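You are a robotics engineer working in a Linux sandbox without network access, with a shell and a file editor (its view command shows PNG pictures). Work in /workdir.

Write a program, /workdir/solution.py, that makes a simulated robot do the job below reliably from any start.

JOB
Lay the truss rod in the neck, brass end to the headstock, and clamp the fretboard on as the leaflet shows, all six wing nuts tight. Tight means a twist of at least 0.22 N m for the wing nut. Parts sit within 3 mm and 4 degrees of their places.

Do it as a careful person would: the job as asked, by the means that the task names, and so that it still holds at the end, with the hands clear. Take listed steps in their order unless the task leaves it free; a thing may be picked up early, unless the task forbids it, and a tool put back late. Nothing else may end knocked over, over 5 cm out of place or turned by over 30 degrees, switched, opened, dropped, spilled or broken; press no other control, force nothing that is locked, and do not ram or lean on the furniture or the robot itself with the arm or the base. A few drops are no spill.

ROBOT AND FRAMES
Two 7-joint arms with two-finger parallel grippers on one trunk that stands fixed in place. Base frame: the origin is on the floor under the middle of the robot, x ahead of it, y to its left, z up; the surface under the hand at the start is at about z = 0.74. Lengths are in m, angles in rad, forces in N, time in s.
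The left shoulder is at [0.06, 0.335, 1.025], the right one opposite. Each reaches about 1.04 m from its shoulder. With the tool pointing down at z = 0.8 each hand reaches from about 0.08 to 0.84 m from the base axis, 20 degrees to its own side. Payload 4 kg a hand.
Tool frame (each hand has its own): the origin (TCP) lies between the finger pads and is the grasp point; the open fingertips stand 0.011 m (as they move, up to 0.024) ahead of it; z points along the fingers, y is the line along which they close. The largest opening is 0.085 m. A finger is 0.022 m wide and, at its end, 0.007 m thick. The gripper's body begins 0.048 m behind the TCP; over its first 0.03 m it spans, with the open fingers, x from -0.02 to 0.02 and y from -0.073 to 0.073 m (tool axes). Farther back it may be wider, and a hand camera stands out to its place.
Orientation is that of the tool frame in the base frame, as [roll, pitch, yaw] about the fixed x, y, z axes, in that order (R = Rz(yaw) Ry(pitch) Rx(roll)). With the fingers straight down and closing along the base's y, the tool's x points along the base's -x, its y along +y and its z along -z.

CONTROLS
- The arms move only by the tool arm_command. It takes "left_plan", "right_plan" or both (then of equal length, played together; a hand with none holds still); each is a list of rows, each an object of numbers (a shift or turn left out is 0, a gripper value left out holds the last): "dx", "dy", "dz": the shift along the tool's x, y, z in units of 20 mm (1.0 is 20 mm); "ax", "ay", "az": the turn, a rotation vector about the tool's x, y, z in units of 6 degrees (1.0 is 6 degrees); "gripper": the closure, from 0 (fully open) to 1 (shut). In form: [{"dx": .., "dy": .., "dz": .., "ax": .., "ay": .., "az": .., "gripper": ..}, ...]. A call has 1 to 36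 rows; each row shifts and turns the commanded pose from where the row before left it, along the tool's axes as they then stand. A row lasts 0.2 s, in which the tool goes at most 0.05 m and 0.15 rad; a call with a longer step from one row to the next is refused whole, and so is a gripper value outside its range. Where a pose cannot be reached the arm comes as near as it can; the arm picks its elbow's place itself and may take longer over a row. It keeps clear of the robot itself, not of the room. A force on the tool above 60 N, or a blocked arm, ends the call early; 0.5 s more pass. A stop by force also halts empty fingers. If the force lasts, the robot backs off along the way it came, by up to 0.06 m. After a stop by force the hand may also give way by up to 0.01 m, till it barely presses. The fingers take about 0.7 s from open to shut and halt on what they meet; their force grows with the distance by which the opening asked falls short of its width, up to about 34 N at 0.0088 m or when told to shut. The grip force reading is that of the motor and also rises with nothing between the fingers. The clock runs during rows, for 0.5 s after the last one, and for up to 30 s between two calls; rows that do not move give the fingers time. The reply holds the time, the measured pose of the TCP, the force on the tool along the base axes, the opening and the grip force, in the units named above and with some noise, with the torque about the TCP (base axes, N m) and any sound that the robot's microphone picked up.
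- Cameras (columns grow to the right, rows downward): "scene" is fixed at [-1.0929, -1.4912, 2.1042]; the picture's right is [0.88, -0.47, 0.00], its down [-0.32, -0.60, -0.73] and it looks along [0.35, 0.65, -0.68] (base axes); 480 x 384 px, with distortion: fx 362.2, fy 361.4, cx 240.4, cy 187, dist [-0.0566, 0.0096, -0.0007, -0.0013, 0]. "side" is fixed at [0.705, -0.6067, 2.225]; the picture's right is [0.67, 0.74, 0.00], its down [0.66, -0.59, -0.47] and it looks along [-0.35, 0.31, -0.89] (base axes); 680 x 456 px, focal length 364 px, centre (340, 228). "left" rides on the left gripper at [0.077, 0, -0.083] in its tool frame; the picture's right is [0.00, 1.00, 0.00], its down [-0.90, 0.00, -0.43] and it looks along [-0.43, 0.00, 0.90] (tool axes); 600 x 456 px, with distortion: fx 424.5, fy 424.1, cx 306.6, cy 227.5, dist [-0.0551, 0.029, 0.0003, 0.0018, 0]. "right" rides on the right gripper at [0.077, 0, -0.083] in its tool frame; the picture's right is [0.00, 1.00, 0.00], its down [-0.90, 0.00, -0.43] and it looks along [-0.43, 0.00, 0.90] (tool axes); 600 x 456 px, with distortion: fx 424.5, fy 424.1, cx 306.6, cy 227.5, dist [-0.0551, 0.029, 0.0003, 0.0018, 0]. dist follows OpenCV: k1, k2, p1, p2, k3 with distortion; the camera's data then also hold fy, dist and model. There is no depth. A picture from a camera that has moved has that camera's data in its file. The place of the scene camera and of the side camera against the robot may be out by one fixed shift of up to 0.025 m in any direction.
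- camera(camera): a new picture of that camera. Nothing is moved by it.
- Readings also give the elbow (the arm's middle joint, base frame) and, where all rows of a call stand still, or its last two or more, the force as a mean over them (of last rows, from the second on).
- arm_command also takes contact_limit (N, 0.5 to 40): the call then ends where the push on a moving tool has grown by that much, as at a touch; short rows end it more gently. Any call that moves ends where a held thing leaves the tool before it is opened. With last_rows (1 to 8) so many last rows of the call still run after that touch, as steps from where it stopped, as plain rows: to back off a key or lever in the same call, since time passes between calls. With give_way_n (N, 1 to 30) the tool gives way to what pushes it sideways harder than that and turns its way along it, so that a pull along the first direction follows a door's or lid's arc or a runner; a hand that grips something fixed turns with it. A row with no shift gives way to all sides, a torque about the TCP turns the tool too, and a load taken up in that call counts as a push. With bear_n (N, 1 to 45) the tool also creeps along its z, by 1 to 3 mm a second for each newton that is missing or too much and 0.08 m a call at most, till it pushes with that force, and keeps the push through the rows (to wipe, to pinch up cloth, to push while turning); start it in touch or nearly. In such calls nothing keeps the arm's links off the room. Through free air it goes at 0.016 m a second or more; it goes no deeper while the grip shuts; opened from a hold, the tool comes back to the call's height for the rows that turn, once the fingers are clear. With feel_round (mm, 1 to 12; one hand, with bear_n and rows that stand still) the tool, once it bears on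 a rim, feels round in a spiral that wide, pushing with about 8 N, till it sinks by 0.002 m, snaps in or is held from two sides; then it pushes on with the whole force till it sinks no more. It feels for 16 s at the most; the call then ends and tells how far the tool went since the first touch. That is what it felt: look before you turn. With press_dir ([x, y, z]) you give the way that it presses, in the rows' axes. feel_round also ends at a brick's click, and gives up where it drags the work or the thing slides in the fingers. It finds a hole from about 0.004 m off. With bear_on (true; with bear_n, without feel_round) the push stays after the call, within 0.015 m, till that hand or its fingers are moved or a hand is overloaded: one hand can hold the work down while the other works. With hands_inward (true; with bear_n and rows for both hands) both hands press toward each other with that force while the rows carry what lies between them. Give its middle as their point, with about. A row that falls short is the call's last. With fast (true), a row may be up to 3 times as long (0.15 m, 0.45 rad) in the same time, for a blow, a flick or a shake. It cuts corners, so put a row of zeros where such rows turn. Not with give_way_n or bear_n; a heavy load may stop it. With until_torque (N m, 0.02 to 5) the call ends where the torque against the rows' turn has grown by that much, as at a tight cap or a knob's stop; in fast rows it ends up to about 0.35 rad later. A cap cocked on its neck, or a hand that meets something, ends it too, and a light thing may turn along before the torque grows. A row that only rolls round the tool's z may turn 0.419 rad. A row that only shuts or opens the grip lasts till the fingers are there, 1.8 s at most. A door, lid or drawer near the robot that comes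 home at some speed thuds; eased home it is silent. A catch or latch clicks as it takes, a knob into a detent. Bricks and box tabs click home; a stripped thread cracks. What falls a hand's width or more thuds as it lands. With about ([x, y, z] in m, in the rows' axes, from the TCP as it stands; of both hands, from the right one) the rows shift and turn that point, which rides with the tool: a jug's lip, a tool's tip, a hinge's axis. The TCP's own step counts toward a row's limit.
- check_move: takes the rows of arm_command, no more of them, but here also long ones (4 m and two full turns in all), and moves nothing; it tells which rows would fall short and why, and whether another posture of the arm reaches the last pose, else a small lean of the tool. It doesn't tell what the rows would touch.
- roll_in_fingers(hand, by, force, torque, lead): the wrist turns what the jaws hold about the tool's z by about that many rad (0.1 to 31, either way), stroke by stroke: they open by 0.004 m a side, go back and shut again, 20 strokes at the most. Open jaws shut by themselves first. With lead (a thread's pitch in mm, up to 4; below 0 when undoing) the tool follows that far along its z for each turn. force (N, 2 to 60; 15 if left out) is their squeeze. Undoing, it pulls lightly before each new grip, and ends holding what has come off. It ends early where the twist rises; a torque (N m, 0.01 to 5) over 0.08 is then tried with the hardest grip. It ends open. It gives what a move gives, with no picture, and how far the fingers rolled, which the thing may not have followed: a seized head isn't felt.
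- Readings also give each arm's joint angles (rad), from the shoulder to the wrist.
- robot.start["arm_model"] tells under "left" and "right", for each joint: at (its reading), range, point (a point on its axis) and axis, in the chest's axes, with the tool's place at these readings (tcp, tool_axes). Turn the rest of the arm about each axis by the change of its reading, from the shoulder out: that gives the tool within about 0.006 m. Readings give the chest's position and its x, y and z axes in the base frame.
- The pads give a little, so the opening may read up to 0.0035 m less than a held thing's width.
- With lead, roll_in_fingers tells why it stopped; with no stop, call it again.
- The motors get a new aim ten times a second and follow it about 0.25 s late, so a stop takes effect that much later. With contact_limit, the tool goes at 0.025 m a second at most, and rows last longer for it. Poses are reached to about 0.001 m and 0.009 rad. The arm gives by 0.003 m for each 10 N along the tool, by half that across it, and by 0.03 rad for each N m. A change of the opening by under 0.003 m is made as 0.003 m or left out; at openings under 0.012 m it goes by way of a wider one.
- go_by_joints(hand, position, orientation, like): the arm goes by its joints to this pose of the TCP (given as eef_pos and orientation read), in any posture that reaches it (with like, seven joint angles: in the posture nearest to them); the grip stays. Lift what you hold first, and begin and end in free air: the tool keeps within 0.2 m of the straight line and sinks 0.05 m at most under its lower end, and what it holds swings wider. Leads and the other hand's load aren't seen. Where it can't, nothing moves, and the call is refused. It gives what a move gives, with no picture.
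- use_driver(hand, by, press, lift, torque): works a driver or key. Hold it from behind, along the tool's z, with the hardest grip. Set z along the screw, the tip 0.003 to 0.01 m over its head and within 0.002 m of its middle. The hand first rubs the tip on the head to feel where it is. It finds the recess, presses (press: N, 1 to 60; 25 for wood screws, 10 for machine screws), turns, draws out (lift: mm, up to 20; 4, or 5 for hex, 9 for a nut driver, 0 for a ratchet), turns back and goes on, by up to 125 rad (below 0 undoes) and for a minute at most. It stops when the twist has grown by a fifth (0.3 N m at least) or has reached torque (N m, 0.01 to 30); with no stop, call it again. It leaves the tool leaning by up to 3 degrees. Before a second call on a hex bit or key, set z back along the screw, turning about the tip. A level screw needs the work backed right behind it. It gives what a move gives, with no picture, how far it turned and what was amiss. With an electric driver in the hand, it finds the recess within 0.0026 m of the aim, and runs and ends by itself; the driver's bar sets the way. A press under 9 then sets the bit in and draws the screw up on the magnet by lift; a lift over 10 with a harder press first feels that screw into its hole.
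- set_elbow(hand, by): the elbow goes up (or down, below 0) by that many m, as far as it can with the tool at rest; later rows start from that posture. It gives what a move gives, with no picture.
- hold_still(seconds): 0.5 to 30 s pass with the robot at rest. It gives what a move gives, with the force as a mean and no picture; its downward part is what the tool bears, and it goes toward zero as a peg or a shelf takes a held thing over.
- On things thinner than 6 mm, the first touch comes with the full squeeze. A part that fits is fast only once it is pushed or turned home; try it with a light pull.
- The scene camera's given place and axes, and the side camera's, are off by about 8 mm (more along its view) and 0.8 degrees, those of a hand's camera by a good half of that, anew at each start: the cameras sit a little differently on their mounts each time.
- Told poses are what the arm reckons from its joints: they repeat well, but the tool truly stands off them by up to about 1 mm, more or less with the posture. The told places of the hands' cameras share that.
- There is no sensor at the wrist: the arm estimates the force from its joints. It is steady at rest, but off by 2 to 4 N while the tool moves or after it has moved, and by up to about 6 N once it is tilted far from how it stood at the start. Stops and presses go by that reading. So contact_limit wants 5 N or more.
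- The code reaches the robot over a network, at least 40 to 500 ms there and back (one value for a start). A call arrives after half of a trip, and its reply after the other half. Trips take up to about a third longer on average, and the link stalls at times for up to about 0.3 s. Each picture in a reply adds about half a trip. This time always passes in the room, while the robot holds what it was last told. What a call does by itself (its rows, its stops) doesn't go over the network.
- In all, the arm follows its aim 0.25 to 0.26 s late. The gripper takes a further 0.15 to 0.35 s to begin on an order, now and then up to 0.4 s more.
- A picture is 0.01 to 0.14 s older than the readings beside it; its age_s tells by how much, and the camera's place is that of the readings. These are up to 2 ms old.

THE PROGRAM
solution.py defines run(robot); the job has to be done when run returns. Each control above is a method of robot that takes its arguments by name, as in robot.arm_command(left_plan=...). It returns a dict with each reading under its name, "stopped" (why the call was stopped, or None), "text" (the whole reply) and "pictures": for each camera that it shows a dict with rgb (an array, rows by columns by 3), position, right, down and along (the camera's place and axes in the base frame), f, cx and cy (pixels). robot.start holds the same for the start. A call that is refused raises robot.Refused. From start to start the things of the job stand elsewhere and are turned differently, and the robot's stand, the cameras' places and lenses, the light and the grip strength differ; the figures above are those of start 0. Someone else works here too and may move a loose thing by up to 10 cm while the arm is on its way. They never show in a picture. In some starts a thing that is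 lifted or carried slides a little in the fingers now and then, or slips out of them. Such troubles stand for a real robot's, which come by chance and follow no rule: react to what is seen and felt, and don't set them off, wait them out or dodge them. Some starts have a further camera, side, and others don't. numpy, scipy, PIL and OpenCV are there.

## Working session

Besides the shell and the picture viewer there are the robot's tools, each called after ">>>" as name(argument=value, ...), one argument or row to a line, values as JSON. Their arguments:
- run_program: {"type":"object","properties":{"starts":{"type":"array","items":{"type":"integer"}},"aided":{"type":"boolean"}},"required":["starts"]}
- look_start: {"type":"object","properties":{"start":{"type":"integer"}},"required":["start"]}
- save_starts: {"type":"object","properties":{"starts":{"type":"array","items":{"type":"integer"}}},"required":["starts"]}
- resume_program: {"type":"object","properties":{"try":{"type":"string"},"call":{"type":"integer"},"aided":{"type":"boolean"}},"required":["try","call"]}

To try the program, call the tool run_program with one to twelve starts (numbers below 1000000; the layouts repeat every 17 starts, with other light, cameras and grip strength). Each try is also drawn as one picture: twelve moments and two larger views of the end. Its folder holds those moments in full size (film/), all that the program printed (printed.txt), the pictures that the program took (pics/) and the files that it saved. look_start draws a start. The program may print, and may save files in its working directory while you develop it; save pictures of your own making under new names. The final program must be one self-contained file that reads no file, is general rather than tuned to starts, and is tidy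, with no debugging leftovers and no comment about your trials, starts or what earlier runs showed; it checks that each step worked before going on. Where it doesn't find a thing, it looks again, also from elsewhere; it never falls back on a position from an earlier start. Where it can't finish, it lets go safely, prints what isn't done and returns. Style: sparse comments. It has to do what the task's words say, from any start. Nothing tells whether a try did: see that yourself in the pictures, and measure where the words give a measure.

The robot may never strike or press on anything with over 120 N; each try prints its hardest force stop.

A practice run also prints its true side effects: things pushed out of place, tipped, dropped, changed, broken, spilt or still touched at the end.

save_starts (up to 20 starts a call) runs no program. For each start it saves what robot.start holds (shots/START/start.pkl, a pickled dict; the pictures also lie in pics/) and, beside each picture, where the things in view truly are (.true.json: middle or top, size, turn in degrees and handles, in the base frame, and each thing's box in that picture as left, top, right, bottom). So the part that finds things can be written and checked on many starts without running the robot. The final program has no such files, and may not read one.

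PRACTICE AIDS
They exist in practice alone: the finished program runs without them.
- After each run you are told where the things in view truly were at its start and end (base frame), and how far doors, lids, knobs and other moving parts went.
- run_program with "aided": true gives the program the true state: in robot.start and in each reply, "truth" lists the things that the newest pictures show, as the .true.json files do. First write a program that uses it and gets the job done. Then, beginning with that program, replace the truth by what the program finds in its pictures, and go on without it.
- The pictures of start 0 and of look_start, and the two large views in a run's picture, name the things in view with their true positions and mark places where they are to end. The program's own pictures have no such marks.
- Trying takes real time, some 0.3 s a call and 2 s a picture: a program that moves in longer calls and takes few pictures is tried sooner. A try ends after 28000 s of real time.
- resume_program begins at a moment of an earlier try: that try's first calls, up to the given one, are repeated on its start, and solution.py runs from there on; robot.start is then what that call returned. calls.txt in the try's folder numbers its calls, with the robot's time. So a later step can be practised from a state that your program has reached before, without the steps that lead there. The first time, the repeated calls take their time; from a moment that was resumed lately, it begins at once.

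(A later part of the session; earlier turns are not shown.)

```bash
cd /workdir; cat > dev/last.py <<'EOF'
import sys,glob,os
from PIL import Image,ImageDraw
runs=sorted(glob.glob('runs/%s_start*'%sys.argv[1]),key=lambda p:int(p.split('start')[1]))
W,H=600,456
s=float(sys.argv[2]) if len(sys.argv)>2 else .66
w,h=int(W*s),int(H*s)
cols=4 if len(runs)>9 else 3
sheet=Image.new('RGB',(w*cols,h*((len(runs)+cols-1)//cols)))
for i,r in enumerate(runs):
    p=sorted(glob.glob(r+'/pics/*.png'),key=lambda p:(int(os.path.basename(p).split('_')[0]),p))[-1]
    im=Image.open(p).convert('RGB').resize((w,h),Image.LANCZOS)
    ImageDraw.Draw(im).text((4,4),os.path.basename(r)+' '+os.path.basename(p),fill=(255,255,0))
    sheet.paste(im,(w*(i%cols),h*(i//cols)))
sheet.save('view/last_%s.png'%sys.argv[1])
EOF
python3 dev/last.py 066
```

```text
(no output)
```

View /workdir/view/last_066.png

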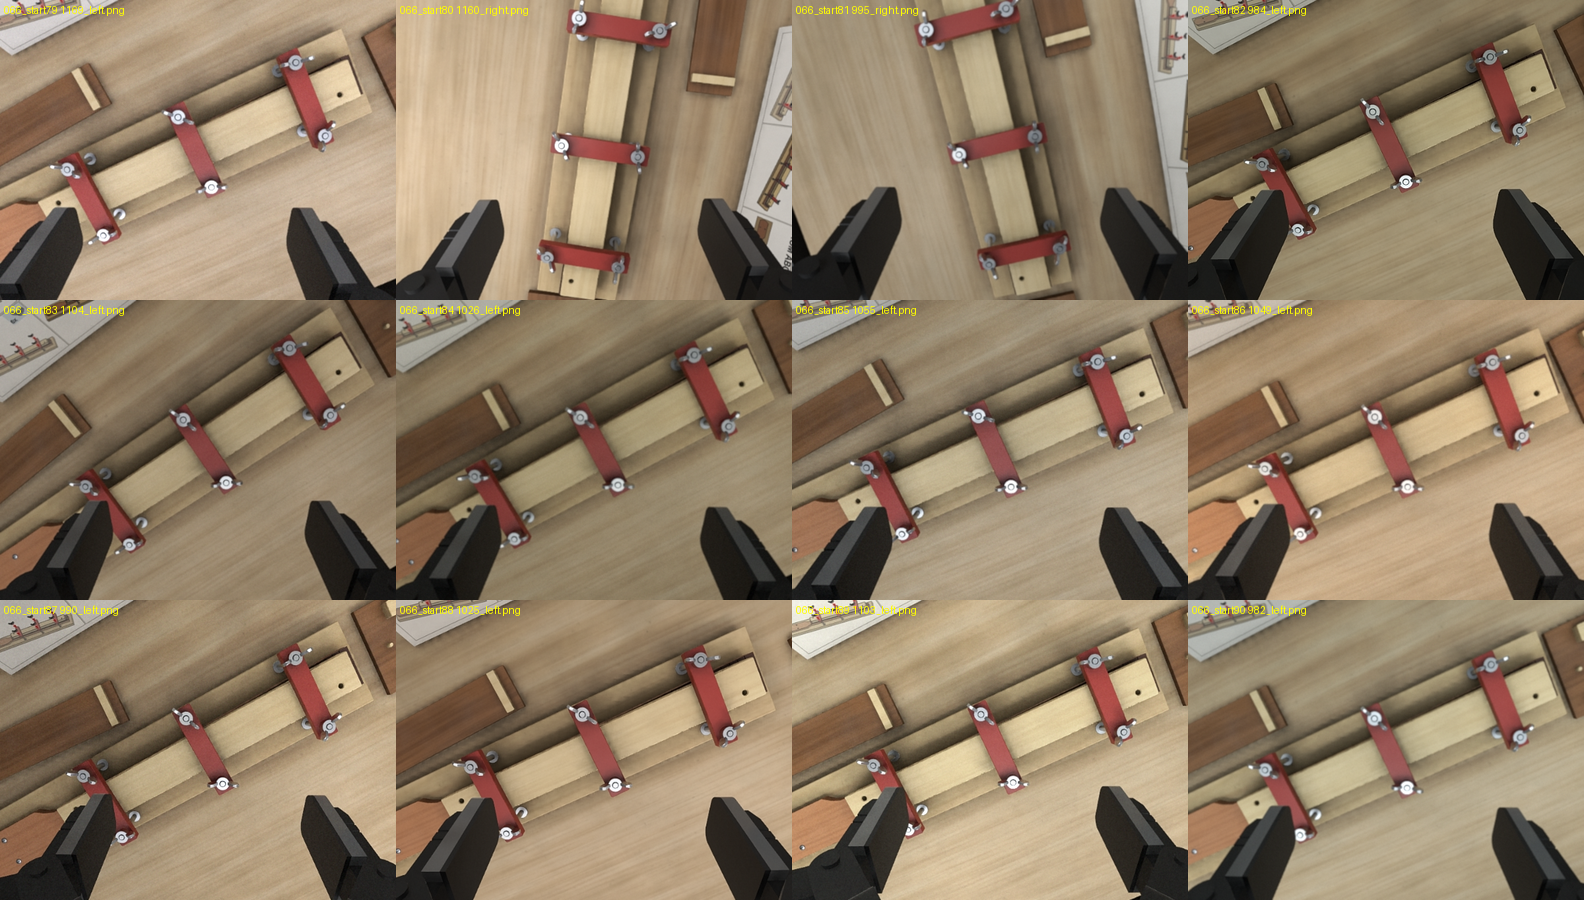

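```bash
cd /workdir && cp -r src data/src_066 && cat src/a_geometry.py src/b_views.py
```

```text
"""Lay a truss rod in a guitar neck and clamp the fretboard on. Lengths are in mm, angles in rad."""
import contextlib
import functools
import itertools
from collections import namedtuple
from typing import NamedTuple

import cv2
import numpy as np
from scipy import ndimage
from scipy.spatial.transform import Rotation

X, Y, Z = np.eye(3)
DEG = np.pi / 180
DOWN = np.diag([-1.0, 1.0, -1.0])


class Trouble(Exception):
    """A step did not work."""


SETBACKS = Trouble, ValueError, IndexError, cv2.error  # the others come of pictures with nothing in them to fit


# ---------------------------------------------------------------- geometry

def rot(vector):
    return Rotation.from_rotvec(np.asarray(vector, float)).as_matrix()


def rotvec(matrix):
    return Rotation.from_matrix(matrix[:3, :3]).as_rotvec()


def frame(position=(0, 0, 0), axes=np.eye(3)):
    pose = np.eye(4)
    pose[:3, :3], pose[:3, 3] = axes, position
    return pose


def flat(x, y, z, yaw):
    return frame((x, y, z), rot(Z * yaw))


def inv(pose):
    return frame(-pose[:3, :3].T @ pose[:3, 3], pose[:3, :3].T)


def carry(pose, points):
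    return np.asarray(points, float) @ pose[:3, :3].T + pose[:3, 3]


def shifted(pose, shift):
    return frame(shift) @ pose


def nudged(pose, change):
    """The pose shifted and turned about its own origin, along the axes that it is given in."""
    return frame(pose[:3, 3] + change[:3], rot(change[3:]) @ pose[:3, :3])


def difference(pose, other):
    """The change by which other has to be nudged to become pose."""
    return np.r_[pose[:3, 3] - other[:3, 3], rotvec(pose[:3, :3] @ other[:3, :3].T)]


def heading(pose):
    return np.arctan2(pose[1, 0], pose[0, 0])


def wrap(angle, period=2 * np.pi):
    return (angle + period / 2) % period - period / 2


def norm(vectors):
    return np.linalg.norm(vectors, axis=-1)


def unit(vectors):
    vectors = np.asarray(vectors, float)
    return vectors / np.maximum(norm(vectors), 1e-9)[..., None]


def angle_between(a, b):
    return np.arccos(np.clip(unit(a) @ unit(b), -1, 1))


def swing(a, b):
    """The least rotation that takes direction a to direction b."""
    return rot(unit(np.cross(a, b)) * angle_between(a, b))


class Box:
    def __init__(self, low, high, pose=np.eye(4)):
        low, high = np.minimum(low, high), np.maximum(low, high)
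        self.half = (high - low) / 2
        self.pose = pose @ frame((low + high) / 2)

    def placed(self, pose):
        return Box(-self.half, self.half, pose @ self.pose)

    def distance(self, points):
        gap = np.abs(carry(inv(self.pose), points)) - self.half
        return norm(np.maximum(gap, 0)) + np.minimum(gap.max(-1), 0)

    def grown(self, margin):
        return Box(-self.half - margin, self.half + margin, self.pose)

    def corners(self):
        return carry(self.pose, self.half * list(itertools.product((-1, 1), repeat=3)))

    def surface(self, step):
        ticks = [np.linspace(-h, h, int(2 * h / step) + 2) for h in self.half]
        grid = np.stack(np.meshgrid(*ticks), -1).reshape(-1, 3)
        return carry(self.pose, grid[(np.abs(grid) >= self.half - 1e-6).any(1)])

    def hides(self, eye, points, margin=0.0):
        to_box = inv(self.pose)
        start = carry(to_box, eye)
        way = carry(to_box, points) - start
        way[np.abs(way) < 1e-9] = 1e-9
        a, b = (-self.half - margin - start) / way, (self.half + margin - start) / way
        enter, leave = np.minimum(a, b).max(1), np.maximum(a, b).min(1)
        return (enter < leave) & (enter < 1) & (leave > 0)


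class Obstacles:
    def __init__(self, boxes):
        self.boxes = boxes
        self.poses = np.array([inv(box.pose)[:3] for box in boxes])
        self.halves = np.array([box.half for box in boxes])

    def distances(self, points, chosen=slice(None)):
        local = self.poses[chosen, :, :3] @ points.T + self.poses[chosen, :, 3:]
        gap = np.abs(local) - self.halves[chosen, :, None]
        return np.linalg.norm(np.maximum(gap, 0), axis=1) + np.minimum(gap.max(1), 0)

    def gap(self, clouds, pose, far=25.0):
        """The least distance to point clouds that ride on pose, up to far."""
        for cloud in clouds:
            points = carry(pose, cloud)
            middle = points.mean(0, keepdims=True)
            near = self.distances(middle)[:, 0] < norm(points - middle).max() + far
            far = min(far, self.distances(points, near).min(initial=far))
        return far


def fingertip(opening):
    """How far the fingertips stand ahead of the TCP."""
    return 24 - 0.93 * (57.15 - np.sqrt(57.15 ** 2 - (opening / 2 - 5) ** 2))


def link(a, b, half):
    """A box round a link of the gripper, between two joints given by their y and z."""
    a, b = np.r_[0, a], np.r_[0, b]
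    return Box((-half, -6.5, -5), (half, 6.5, norm(b - a) + 5), frame(a, swing(Z, b - a)))


def finger_boxes(opening):
    """The two pads, then in pairs what lies behind them."""
    tip, side, crank = fingertip(opening), opening / 2, 0.68 - opening / 106
    boxes = [Box((-11, side, tip - 38), (11, side + 7, tip)),
             Box((-8, side + 6, tip - 42), (8, side + 14, tip - 12)),
             Box((-14, side, tip - 56), (14, side + 22, tip - 40)),
             link((13.2, -77.5), (side + 7.5, tip - 44.5), 20),
             link((30.6 + 31.7 * np.cos(crank), 31.7 * np.sin(crank) - 83.5), (side + 25.5, tip - 51), 14)]
    return [box.placed(flat(0, 0, 0, yaw)) for box in boxes for yaw in (0, np.pi)]


HAND_BODY = [Box((-22, -48, -80), (22, 48, -48)), Box((30, -28, -125), (108, 28, -68)),
             Box((-42, -48, -220), (42, 48, -76)), Box((-50, -50, -360), (50, 50, -220))]


@functools.lru_cache(None)
def hand_clouds(opening):
    """Points on the hand, the fingertips first."""
    boxes = finger_boxes(opening)
    return [np.concatenate([box.surface(4) for box in boxes[:4]]),
            np.concatenate([box.grown(1).surface(9) for box in boxes[4:]]),
            *(box.grown(2).surface(12) for box in HAND_BODY)]


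# ---------------------------------------------------------------- pictures and edge fitting

MOUNT = frame((77, 0, -83), Rotation.from_euler("zy", (90, -25.5), degrees=True).as_matrix())

# Colour changes across an edge, in a picture that is balanced so that the bench is (1, 1, 1).
DARKER = np.array([-1, -1, -1]) / 3
LESS_RED = np.array([-1.0, 1, 0])
LESS_BLUE = np.array([1.0, 0, -1])
LESS_YELLOW = np.array([0, -1.0, 1])
ANY = np.zeros(3)


class View:
    """A hand camera's picture. Its place follows the arm's calibration."""

    def __init__(self, arm, picture):
        self.arm, self.opening, self.rgb = arm, arm.opening, picture["rgb"]
        axes = np.array([picture["right"], picture["down"], picture["along"]], float).T
        self.told = frame(np.array(picture["position"]) * 1000 - arm.offset, rot(rotvec(axes))) @ inv(MOUNT)
        self.focal = np.array([picture["f"], picture.get("fy", picture["f"])])
        self.centre = np.array([picture["cx"], picture["cy"]])
        self.lens = np.array(picture.get("dist", np.zeros(5)), float)
        self.size = np.array(self.rgb.shape[1::-1])

    @property
    def tool(self):
        return self.arm.base @ self.told

    @property
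    def camera(self):
        return self.tool @ self.arm.mount

    def image(self):
        """The picture against the bench's colour. A clipped channel is taken to be as bright as the next one."""
        image = self.rgb.astype(np.float32) / self.arm.bench_colour
        for k in (1, 0):
            clipped = (self.rgb[..., k] >= 250) & (self.rgb[..., 2] < 245)
            image[clipped, k] = image[clipped, k:k + 2].max(1)
        return image

    def pixels(self, local):
        k1, k2, p1, p2, k3 = self.lens
        x, y = np.clip(local[..., :2] / np.maximum(local[..., 2:], 1), -2, 2).T
        r2 = x * x + y * y
        gain = 1 + r2 * (k1 + r2 * (k2 + r2 * k3))
        bent = np.array([x * gain + 2 * p1 * x * y + p2 * (r2 + 2 * x * x),
                         y * gain + 2 * p2 * x * y + p1 * (r2 + 2 * y * y)]).T
        return bent * self.focal + self.centre

    def project(self, points):
        return self.pixels(carry(inv(self.camera), points))

    def on_level(self, uv, z):
        """Where the ray through a pixel meets a level plane."""
        ray = np.r_[(uv - self.centre) / self.focal, 1]
        for _ in range(4):
            ray[:2] += (uv - self.pixels(ray * 100)) / self.focal
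        ray = self.camera[:3, :3] @ ray
        return self.camera[:3, 3] + ray * (z - self.camera[2, 3]) / ray[2]

    def sees(self, points, blockers=(), border=4, fingers=True):
        uv = self.project(points)
        free = ((uv > border) & (uv < self.size - 1 - border)).all(-1)
        if fingers:
            blockers = [*blockers, *(box.placed(self.tool) for box in finger_boxes(self.opening))]
        for box in blockers:
            free[free] = ~box.hides(self.camera[:3, 3], points[free], 1.2)
        return free

    def free_mask(self, blockers=()):
        """1 where the picture shows something other than the blockers and the hand's own fingers."""
        mask = np.zeros(self.rgb.shape[:2], np.float32)
        mask[2:-2, 2:-2] = 1
        for box in [*blockers, *(box.placed(self.tool) for box in finger_boxes(self.opening))]:
            local = carry(inv(self.camera), box.grown(2).surface(max(box.half) / 2))
            if (local[:, 2] > 15).any():
                cv2.fillConvexPoly(mask, cv2.convexHull(np.int32(self.pixels(local[local[:, 2] > 15]))), 0)
        return mask


def sample(image, uv):
    uv = uv.astype(np.float32)
    return cv2.remap(image, uv[..., 0], uv[..., 1], cv2.INTER_LINEAR, borderMode=cv2.BORDER_REPLICATE)


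# Points on edges: the face's normal, the normal of the face beyond the edge, the colour change
# from the one to the other, and whether the edge counts only where it is an outline.
Edges = namedtuple("Edges", "point along face beyond colour outline")


def edges_at(points, along, face, beyond, colour, outline):
    columns = [np.broadcast_to(np.asarray(c, float), points.shape) for c in (along, face, beyond, colour)]
    return Edges(points, *columns, np.full(len(points), outline))


def line(a, b, face, beyond, colour, step=6.0, outline=False):
    a, b = np.array(a, float), np.array(b, float)
    count = max(2, int(norm(b - a) / step))
    points = a + (b - a) * ((np.arange(count) + 0.5) / count)[:, None]
    return edges_at(points, unit(b - a), face, beyond, colour, outline)


def ring(centre, radius, colour, hole=False, count=16, face=Z, outline=False):
    angles = np.arange(count) * 2 * np.pi / count
    out = np.c_[np.cos(angles), np.sin(angles), 0 * angles]
    return edges_at(np.add(centre, out * radius), np.cross(Z, out), face, -out if hole else out, colour, outline)


def polygon(corners, z, colour, step=6.0, face=Z, outline=False):
    """The rim of a level face whose corners run anticlockwise."""
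    ends = [np.array([x, y, z], float) for x, y in corners]
    return join(*(line(a + unit(b - a) * 2, b - unit(b - a) * 2, face, unit(np.cross(b - a, Z)), colour, step, outline)
                  for a, b in zip(ends, ends[1:] + ends[:1])))


def rectangle(x0, x1, half):
    return [(x0, -half), (x1, -half), (x1, half), (x0, half)]


def flanks(eye, foot, length, radius, colour, step=2.0):
    """The two outlines of an upright cylinder as seen from eye."""
    way = (eye - foot) * (1, 1, 0)
    cosine = min(radius / max(norm(way), 1e-6), 0.99)
    outs = [unit(way) * cosine + s * np.cross(Z, unit(way)) * np.sqrt(1 - cosine ** 2) for s in (-1, 1)]
    return join(*(line(foot + out * radius, foot + out * radius + Z * length, unit(way), out, colour, step)
                  for out in outs))


def join(*parts):
    return Edges(*(np.concatenate(column) for column in zip(*parts)))


def pick(edges, keep):
    return Edges(*(column[keep] for column in edges))


class Trace:
    """How strongly a picture shows a shape's edges near where a pose puts them. A pose of None is the hand's."""

    def __init__(self, view, shape, pose, reach, blockers=()):
        self.view = view
        placed = view.tool if pose is None else pose
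        eye = carry(inv(placed), view.camera[:3, 3])
        edges = shape(eye) if callable(shape) else shape
        sight = unit(eye - edges.point)
        front, behind = (sight * edges.face).sum(1), (sight * edges.beyond).sum(1)
        keep = np.where(edges.outline, front * behind < 0, front > 0.1)
        keep &= view.sees(carry(placed, edges.point), blockers, fingers=pose is not None)
        edges, front, behind = pick(edges, keep), front[keep], behind[keep]
        self.edges, self.points = edges, edges.point
        if not len(self.points):
            return
        self.uv = view.project(carry(placed, edges.point))
        along = unit(view.project(carry(placed, edges.point + edges.along * 0.1)) - self.uv)
        outward = np.where((front > 0)[:, None], edges.beyond, edges.face)
        out = view.project(carry(placed, edges.point + outward * 0.1)) - self.uv
        self.across = along[:, ::-1] * (1, -1)
        self.across *= np.sign((self.across * out).sum(1))[:, None]
        self.offsets = np.arange(-2 * int(reach + 3), 2 * int(reach + 3) + 1) / 2
        image = view.image
        spots = self.uv[:, None] + self.across[:, None] * self.offsets[:, None]
        profile = sum(sample(image, spots + along[:, None] * k) for k in (-1, 0, 1)) / 3
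        slope = 2 * ndimage.gaussian_filter1d(profile, 1.6, axis=1, order=1)
        signed = (slope * edges.colour[:, None]).sum(2)
        strength = np.where(edges.colour.any(1)[:, None], signed, norm(slope) / 1.7)
        self.strength = np.maximum(strength, 0)
        self.level = ndimage.gaussian_filter1d(profile.mean(2), 4, axis=1) + 0.25
        self.settle(reach)

    def settle(self, reach):
        """Take the clearest edge near each point."""
        s = self.strength
        peak = np.zeros(s.shape, bool)
        peak[:, 2:-2] = (s[:, 2:-2] >= s[:, 1:-3]) & (s[:, 2:-2] > s[:, 3:-1])
        worth = s * peak * np.exp(-0.7 * (self.offsets / reach) ** 2) * (np.abs(self.offsets) <= reach)
        rows, best = np.arange(len(s)), np.clip(worth.argmax(1), 1, s.shape[1] - 2)
        a, b, c = s[rows, best - 1], s[rows, best], s[rows, best + 1]
        self.found = self.offsets[best] + np.clip(0.25 * (c - a) / np.maximum(2 * b - a - c, 1e-9), -0.25, 0.25)
        self.weight = np.clip((b / self.level[rows, best] - 0.008) / 0.03, 0, 1) * (worth.max(1) > 0)

    def travel(self, pose):
        """How far across their edges the points move in the picture if the shape has this pose."""
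        uv = self.view.project(carry(self.view.tool if pose is None else pose, self.points))
        return ((uv - self.uv) * self.across).sum(1)

    def misses(self, pose):
        return self.travel(pose) - self.found

    def agreement(self, pose, within=1.2):
        return (np.abs(self.misses(pose)) < within) * np.minimum(2 * self.weight, 1)


def traces(views, shape, pose, reach, blockers=()):
    made = (Trace(view, shape, pose, reach, blockers) for view in views)
    return [trace for trace in made if len(trace.points)]


def solve(misses, weights, spread, scale, start=None, rounds=4):
    """Robust least squares for parameters that are expected within spread of zero."""
    spread = np.asarray(spread, float)
    x = np.zeros(len(spread)) if start is None else start / np.maximum(spread, 1e-12)
    for _ in range(rounds):
        r = misses(x * spread)
        slopes = np.array([(misses((x + 1e-3 * e) * spread) - r) / 1e-3 if s else 0 * r
                           for e, s in zip(np.eye(len(x)), spread)]).T
        step = np.zeros(len(x))
        for _ in range(4):
            w = 0.5 * weights / (1 + ((r + slopes @ step) / scale) ** 2)
            step = np.linalg.solve(slopes.T @ (w[:, None] * slopes) + np.eye(len(x)), -slopes.T @ (w * r) - x)
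        x += step
    return x * spread


def moved(pose, change, about):
    """The pose shifted along and turned round the axes of about."""
    return about @ frame(change[:3], rot(change[3:])) @ inv(about) @ pose


def search(views, shape, pose, span, blockers=(), about=None):
    """The best pose on a grid of shifts and turns; span gives their extent along and round the axes of about."""
    about = pose if about is None else about
    found = traces(views, shape, pose, 4, blockers)
    if not found:
        return pose
    pixel = min(norm(view.camera[:3, 3] - pose[:3, 3]) for view in views) / views[0].focal[0]
    points = carry(inv(about) @ pose, np.concatenate([trace.points for trace in found]))
    levers = np.r_[1, 1, 1, [norm(np.cross(axis, points)).max() + 1 for axis in (X, Y, Z)]]
    moves, extent = np.diag(1 / levers)[np.nonzero(span)], (span * levers)[np.nonzero(span)]
    step = max(1.5 * pixel, extent.max() / 10)
    grid = np.array(list(itertools.product(*(np.arange(-(e // step), e // step + 1) * step for e in extent))))
    score = np.zeros(len(grid))
    for trace in traces(views, shape, pose, min(norm(extent) / pixel + 2, 70), blockers):
        slopes = np.array([trace.travel(moved(pose, move, about)) for move in moves])
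        seen = np.minimum(trace.strength / trace.level / 0.06, 1)
        seen = ndimage.gaussian_filter1d(ndimage.maximum_filter1d(seen, 1 + 2 * int(step / pixel), axis=1), 1.5, axis=1)
        index = np.clip(np.round(2 * (grid @ slopes - trace.offsets[0])), 0, seen.shape[1] - 1).astype(int)
        score += seen[np.arange(len(seen)), index].sum(1)
    return moved(pose, grid[np.argmax(score * (1 - 0.02 * norm(grid) / extent.max()))] @ moves, about)


def refine(views, shape, pose, spread, blockers=(), reaches=(5, 3, 2), about=None):
    """Fit a pose to the edges; spread is along and round the axes of about. Returns it with the edges' agreement."""
    about = pose if about is None else about
    change, found = np.zeros(6), []
    for reach in reaches:
        found = traces(views, shape, moved(pose, change, about), reach, blockers)
        if not found:
            return pose, 0.0
        change = solve(lambda c: np.concatenate([t.misses(moved(pose, c, about)) for t in found]),
                       np.concatenate([t.weight for t in found]), spread, reach / 4, change, 2)
    pose = moved(pose, change, about)
    return pose, agreement(found, pose)


def best(fits, margin=0.0):
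    """The fit that agrees best. A later one has to be better by the margin."""
    return functools.reduce(lambda kept, fit: fit if fit[1] > kept[1] + margin else kept, fits)


def agreement(found, pose):
    """The share of the edges in view that agree, of those that run along the part or of the others if that is less."""
    agree = np.concatenate([t.agreement(pose) for t in found])
    along = np.concatenate([np.abs(t.edges.along[:, 0]) > 0.8 for t in found])
    kinds = [(agree[kind].sum() + 2) / (kind.sum() + 2) for kind in (along, ~along)]
    return min(agree.sum() / max(len(agree), 20), *kinds)
```

```bash
cd /workdir && cat src/c_parts.py
```

```text
# ---------------------------------------------------------------- the parts
# A part's frame lies in the middle of its top face, with x along it (toward the headstock) and z up.

NECK_TOP = 47.5
PIN_HOLES = np.array([(-195.0, 12, 0), (195, -12, 0)])
CHANNEL = (-203.6, 222.8, 3.6)
PIN_TOP, BAR_TOP, STUD_TOP = 19.5, 42.0, 53.5
PITCH, LEAD_IN = 1.25, 3.6
STUDS = np.array([(x, y, STUD_TOP) for x in (-150, 0, 150) for y in (47, -47)], float)
TAPER = [(-235, -28.3), (235, -21), (235, 21), (-235, 28.3)]

NECK = join(polygon(rectangle(*CHANNEL)[::-1], 0, DARKER, 5),
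            *(line((x, -2.2, 0), (x, 2.2, 0), Z, X * s, DARKER, 1) for x, s in ((CHANNEL[0], 1), (CHANNEL[1], -1))),
            *(ring(hole, 2.8, DARKER, hole=True, count=24) for hole in PIN_HOLES),
            pick(*(lambda e: (e, e.point[:, 0] < 234))(polygon(TAPER, 0, LESS_RED, 8, outline=True))))

FINGERS = join(*(part for s in (-1, 1) for part in (
    line((11, s * 43.9, -24), (11, s * 43.9, 4), X, -s * Y, DARKER, 2),
    line((11, s * 49, -24), (11, s * 49, -3), X, s * Y, DARKER, 2),
    line((11, s * 44.8, -26.4), (11, s * 48.2, -26.4), X, -Z, DARKER, 0.7),
    line((10, s * 43.5, 8.7), (10, s * 48, 8.7), X, Z, -DARKER, 0.7),
    line((-5, s * 42.5, 10.8), (5, s * 42.5, 10.8), -s * Y, Z, -DARKER, 1.5),
    line((-11, s * 42.5, -18), (-11, s * 42.5, 4), -s * Y, -X, -DARKER, 2))))

JIG_BOXES = [Box((-254.5, -66, -NECK_TOP), (426, 66, -22)), Box((-235, -28, -22), (0, 28, 0)),
             Box((0, -24.6, -22), (235, 24.6, 0)), Box((235, -39, -22), (417, 39, 0))]
STUD_BOXES = [Box(stud - (4, 4, 76), stud + (4, 4, 0)) for stud in STUDS]
LEAFLET_BOXES = [Box((-214, -6, 0), (214, 3, 305), frame(axes=rot(X * 30 * DEG))),
                 Box((-212, -195, 0), (212, 0, 2)), Box((-214, -195, 0), (214, -135, 265))]
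REST_BOXES = [Box((-152, -35, -23), (152, 35, -14)), *(Box((x - 7, -33, -14), (x + 7, 33, -6)) for x in (-130, 130))]


def block(corners, height, colour, step):
    """The outline of a prism."""
    return join(polygon(corners, 0, colour, step, outline=True), polygon(corners, -height, colour, step, -Z, True))


def rod_edges(eye):
    across = unit((eye + Z * 4.5) * (0, 1, 1))
    parts = []
    for out in (np.cross(X, across), np.cross(across, X)):
        rim = np.sign(out) * (0, 1, 2.5) + out * 2 - Z * 4.5
        parts.append(line(rim - X * 196, rim + X * 186, across, out, LESS_BLUE, 5))
    ends = ((-212.3, ANY, False), (-199.8, LESS_BLUE, False), (190.3, LESS_BLUE, False), (212.3, LESS_YELLOW, True))
    return join(*parts, *(line((x, -1.6, 0), (x, 1.6, 0), Z, X * np.sign(x), colour, 0.5, outline)
                          for x, colour, outline in ends))


def pin_edges(eye):
    ends = ((0, Z), (-30, -Z))
    return join(flanks(eye, -Z * 28.5, 27, 2.5, LESS_YELLOW, 1.0),
                *(ring(Z * z - face * depth, radius, LESS_YELLOW, face=face, outline=True)
                  for z, face in ends for depth, radius in ((0, 1.8), (1, 2.5))))


DOTS = [(x, 0) for x in (149.7, 89.6, 36.1, -11.6, -125.5, -155.6, -182.2)] + [(-73.5, 10), (-73.5, -10)]
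FRETBOARD_EDGES = join(block(TAPER, 6, ANY, 12), *(ring((x, y, 0), 3.1, DARKER) for x, y in DOTS),
                       *(ring(hole, 2.9, ANY, hole=True) for hole in PIN_HOLES))
CAUL_EDGES = join(polygon(rectangle(-220, 220, 25), 0, DARKER),
                  *(ring(hole, 3.2, DARKER, hole=True, count=24) for hole in PIN_HOLES))
BAR_EDGES = join(block(rectangle(-62, 62, 12.4), 11.5, LESS_RED, 3),
                 *(ring((x, 0, 0), 4.85, DARKER, hole=True, count=24) for x in (-47, 47)))
BOARD_EDGES = join(block(rectangle(-85, 85, 70), 9, LESS_RED, 6),
                   polygon([(-45, -60), (45, -60), (45, -36), (-45, -36)], 12, DARKER, 3))
BOARD_PINS = np.array([(-28.0, -48, 32), (28, -48, 32)])

# The wing nut's frame lies in the middle of its underside, with x along the wings.
WING = np.array([(8.5, 2.4), (11.5, 3.4), (19.3, 12.3), (19.3, 17.8), (16.3, 20.7), (12.6, 20.3), (6.6, 10)])
WING_HALF, HUB, BORE, HUB_TOP = 1.6, 8.3, 4.15, 10.0
HUB_FACES = ((0, -Z), (HUB_TOP, Z))
NUT_EDGES = join(
    *(line((s * a[0], t * WING_HALF, a[1]), (s * b[0], t * WING_HALF, b[1]), t * Y,
           unit((s * (b - a)[1], 0, (a - b)[0])), ANY, 1.5)
      for a, b in zip(WING, WING[1:]) for s in (-1, 1) for t in (-1, 1)),
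    *(ring(Z * z, radius, ANY, radius == BORE, 32, face) for z, face in HUB_FACES for radius in (BORE, HUB)),
    *(edges_at(e.point, e.along, e.beyond, e.face, ANY, True)
      for e in (ring(Z * z, HUB, ANY, False, 32, face) for z, face in HUB_FACES)))


def nut_surface(step=1.6):
    """Evenly spread points on a wing nut, and their normals."""
    spots = []
    for a, b in itertools.product(np.arange(-19.6, 21, step), repeat=2):
        if BORE < np.hypot(a, b) < HUB:
            spots += [(a, b, z, *face) for z, face in HUB_FACES]
        if cv2.pointPolygonTest(np.float32(WING), (abs(a), b), False) > 0 and (abs(a) > HUB or b > HUB_TOP):
            spots += [(a, s * WING_HALF, b, *(s * Y)) for s in (-1, 1)]
    for angle, z in itertools.product(np.arange(0, 2 * np.pi, step / HUB), np.arange(step / 2, HUB_TOP, step)):
        out = rot(Z * angle) @ X
        spots.append((*(out * HUB + Z * z), *out))
    for (a, b), s, y in itertools.product(zip(WING, WING[1:]), (-1, 1), (-step / 2, step / 2)):
        out = unit(b - a)[::-1] * (1, -1)
        spots += [(s * x, y, z, s * out[0], 0, out[1]) for x, z in np.linspace(a, b, round(norm(b - a) / step) + 1)[1:]]
    return np.hsplit(np.array(spots, np.float32), 2)


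NUT_POINTS, NUT_NORMALS = nut_surface()


class Pinch(NamedTuple):
    """Where the jaws may take a part."""
    point: tuple
    axis: np.ndarray       # the line along which they close
    width: float
    depths: tuple          # how far below that line the fingertips may reach
    cost: float = 0
    skews: tuple = (0,)    # degrees by which the hand may be turned against it; the jaws pull the part straight
    slope: float = 0.6     # how steep the line may be
    grazes: bool = False   # whether the fingertips have to graze the bench
    play: float = 5        # by how much less than the width the jaws may stand open on the part
    shifts: tuple = (0,)   # how far the fingers may be set off sideways


def both_ways(degrees):
    return np.unique([degrees, np.negative(degrees)]) * DEG


class Part:
    """A kind of thing: how it looks, the room it takes up and how it may be held."""

    def __init__(self, name, edges, boxes, pinches=(), leans=(0,), rolls=(0,), spare=12.0, cloud=None, proof=0.45):
        self.name, self.edges, self.boxes, self.pinches, self.spare = name, edges, boxes, pinches, spare
        self.proof = proof  # the share of its edges that must agree with a picture
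        self.leans, self.rolls = both_ways(leans), both_ways(rolls)
        self.cloud = np.concatenate([box.surface(5) for box in boxes]) if cloud is None else cloud
        self.long = np.ptp(self.cloud[:, 0]) > 300

    def apart(self, pose, other):
        return norm(carry(pose, self.cloud) - carry(other, self.cloud)).max()


ROD = Part("truss rod", rod_edges, [Box((-212.5, -3, -9), (212.5, 3, 0))],
           [*(Pinch((x, 0, -4), Y, 6, (3.2, 2.3), abs(x) / 40) for x in (0, -15, 15)),
            *(Pinch((x, 0, -2), Y, 6, (2.3,), 2 + abs(x) / 40) for x in (-80, -40, 0, 40, 80))],
           leans=(0, 10), rolls=(0, 4, 8, 12), proof=0.7)
BRASS_END = Box((189, -3, -9), (213, 3, 0))

FRETBOARD = Part("fretboard", FRETBOARD_EDGES,
                 [Box((-235, -27, -6), (0, 27, 0)), Box((0, -23.5, -6), (235, 23.5, 0))],
                 [Pinch((x, 0, -2), Y, 49.3 - 0.031 * x, (10, 7, 3), abs(x + 25) / 40) for x in (-25, 22)],
                 leans=(0, 10, 20), spare=10)

CAUL = Part("caul", CAUL_EDGES, [Box((-220, -25, -24), (220, 25, 0))],
            [Pinch((x, 0, -10), Y, 50, (12, 6)) for x in (-22, 22)], leans=(0, 10, 20, 30), spare=10)

BAR = Part("clamp bar", BAR_EDGES, [Box((-62, -12.5, -12), (62, 12.5, 0))],
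           [Pinch((x, 0, -3), Y, 25, (7.3, 6.3, 5), abs(x) / 40, (0, 15, 30, 45, 55)) for x in (0, -18, 18)],
           leans=range(0, 51, 10), rolls=(0, 5))

PIN = Part("pin", pin_edges, [Box((-2.5, -2.5, -30), (2.5, 2.5, 0))],
           [*(Pinch((0, 0, -5), rot(Z * a * DEG) @ Y, 5, (10,), shifts=(0, -8, 8)) for a in range(0, 180, 15)),
            Pinch((0, 0, -15), Z, 30, (2.5,), 0.5, (0, 10), grazes=True, shifts=(0, -4, 4, -8, 8, -10, 10)),
            *(Pinch((0, 0, z), Y, 5, (2.5,), grazes=True) for z in (-3.5, -26.5, -15))],
           leans=range(0, 49, 8), proof=0.55)
PIN_FLIP, PIN_LYING = frame(-Z * 30, rot(Y * np.pi)), frame(X * 15, rot(Y * np.pi / 2))
PIN_RANGE = 70  # how far from a place a fallen pin is looked for

BOARD = Part("nut board", BOARD_EDGES,
             [Box((-85, -70, -9), (85, 70, 0)), Box((-45, -60, 0), (45, -36, 12)),
              *(Box((x - 3, y - 3, 0), (x + 3, y + 3, 12)) for x in (-57.5, 0, 57.5) for y in (2, 46))])

BY_HUB = Pinch((0, 0, 7), Y, 17, (5.5, 4.5), 0, (0, 12))
BY_TIPS = [Pinch((0, 0, 13.5), X, 39, (7.2, 5, 3), slope=0.18),
           *(Pinch((0, 0, 13), rot(Z * roll * DEG) @ X, 37.5, (7.1, 6.6), 0.3, slope=0.17, grazes=True)
             for roll in (-20, 20))]
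BY_ENDS = Pinch((0, 0, 10), Z, 18, (7.2, 5, 3), 0, (0, 12), play=10.5)
NUT = Part("wing nut", NUT_EDGES,
           [Box((-7.5, -7.5, 0), (7.5, 7.5, 10)), Box((-19.5, -1.6, 9), (19.5, 1.6, 21)),
            Box((-14, -1.6, 3), (14, 1.6, 9))],
           [BY_HUB, *BY_TIPS, BY_ENDS], leans=(0, 10, 20, 30, 36, 45, 54), rolls=(0, 8), cloud=NUT_POINTS[::3])


class Thing:
    """A part on the bench. It is vague while only its rough place is known, and fitted once it is built in."""

    def __init__(self, part, pose, vague=False):
        self.part, self.pose, self.vague = part, pose, vague
        self.taken = self.fitted = False

    @property
    def boxes(self):
        if self.vague:
            return [Box((-21, -21, -11), (21, 21, 15), frame(self.middle))]
        return [box.placed(self.pose) for box in self.part.boxes]

    @property
    def middle(self):
        return carry(self.pose, self.part.cloud.mean(0))
```

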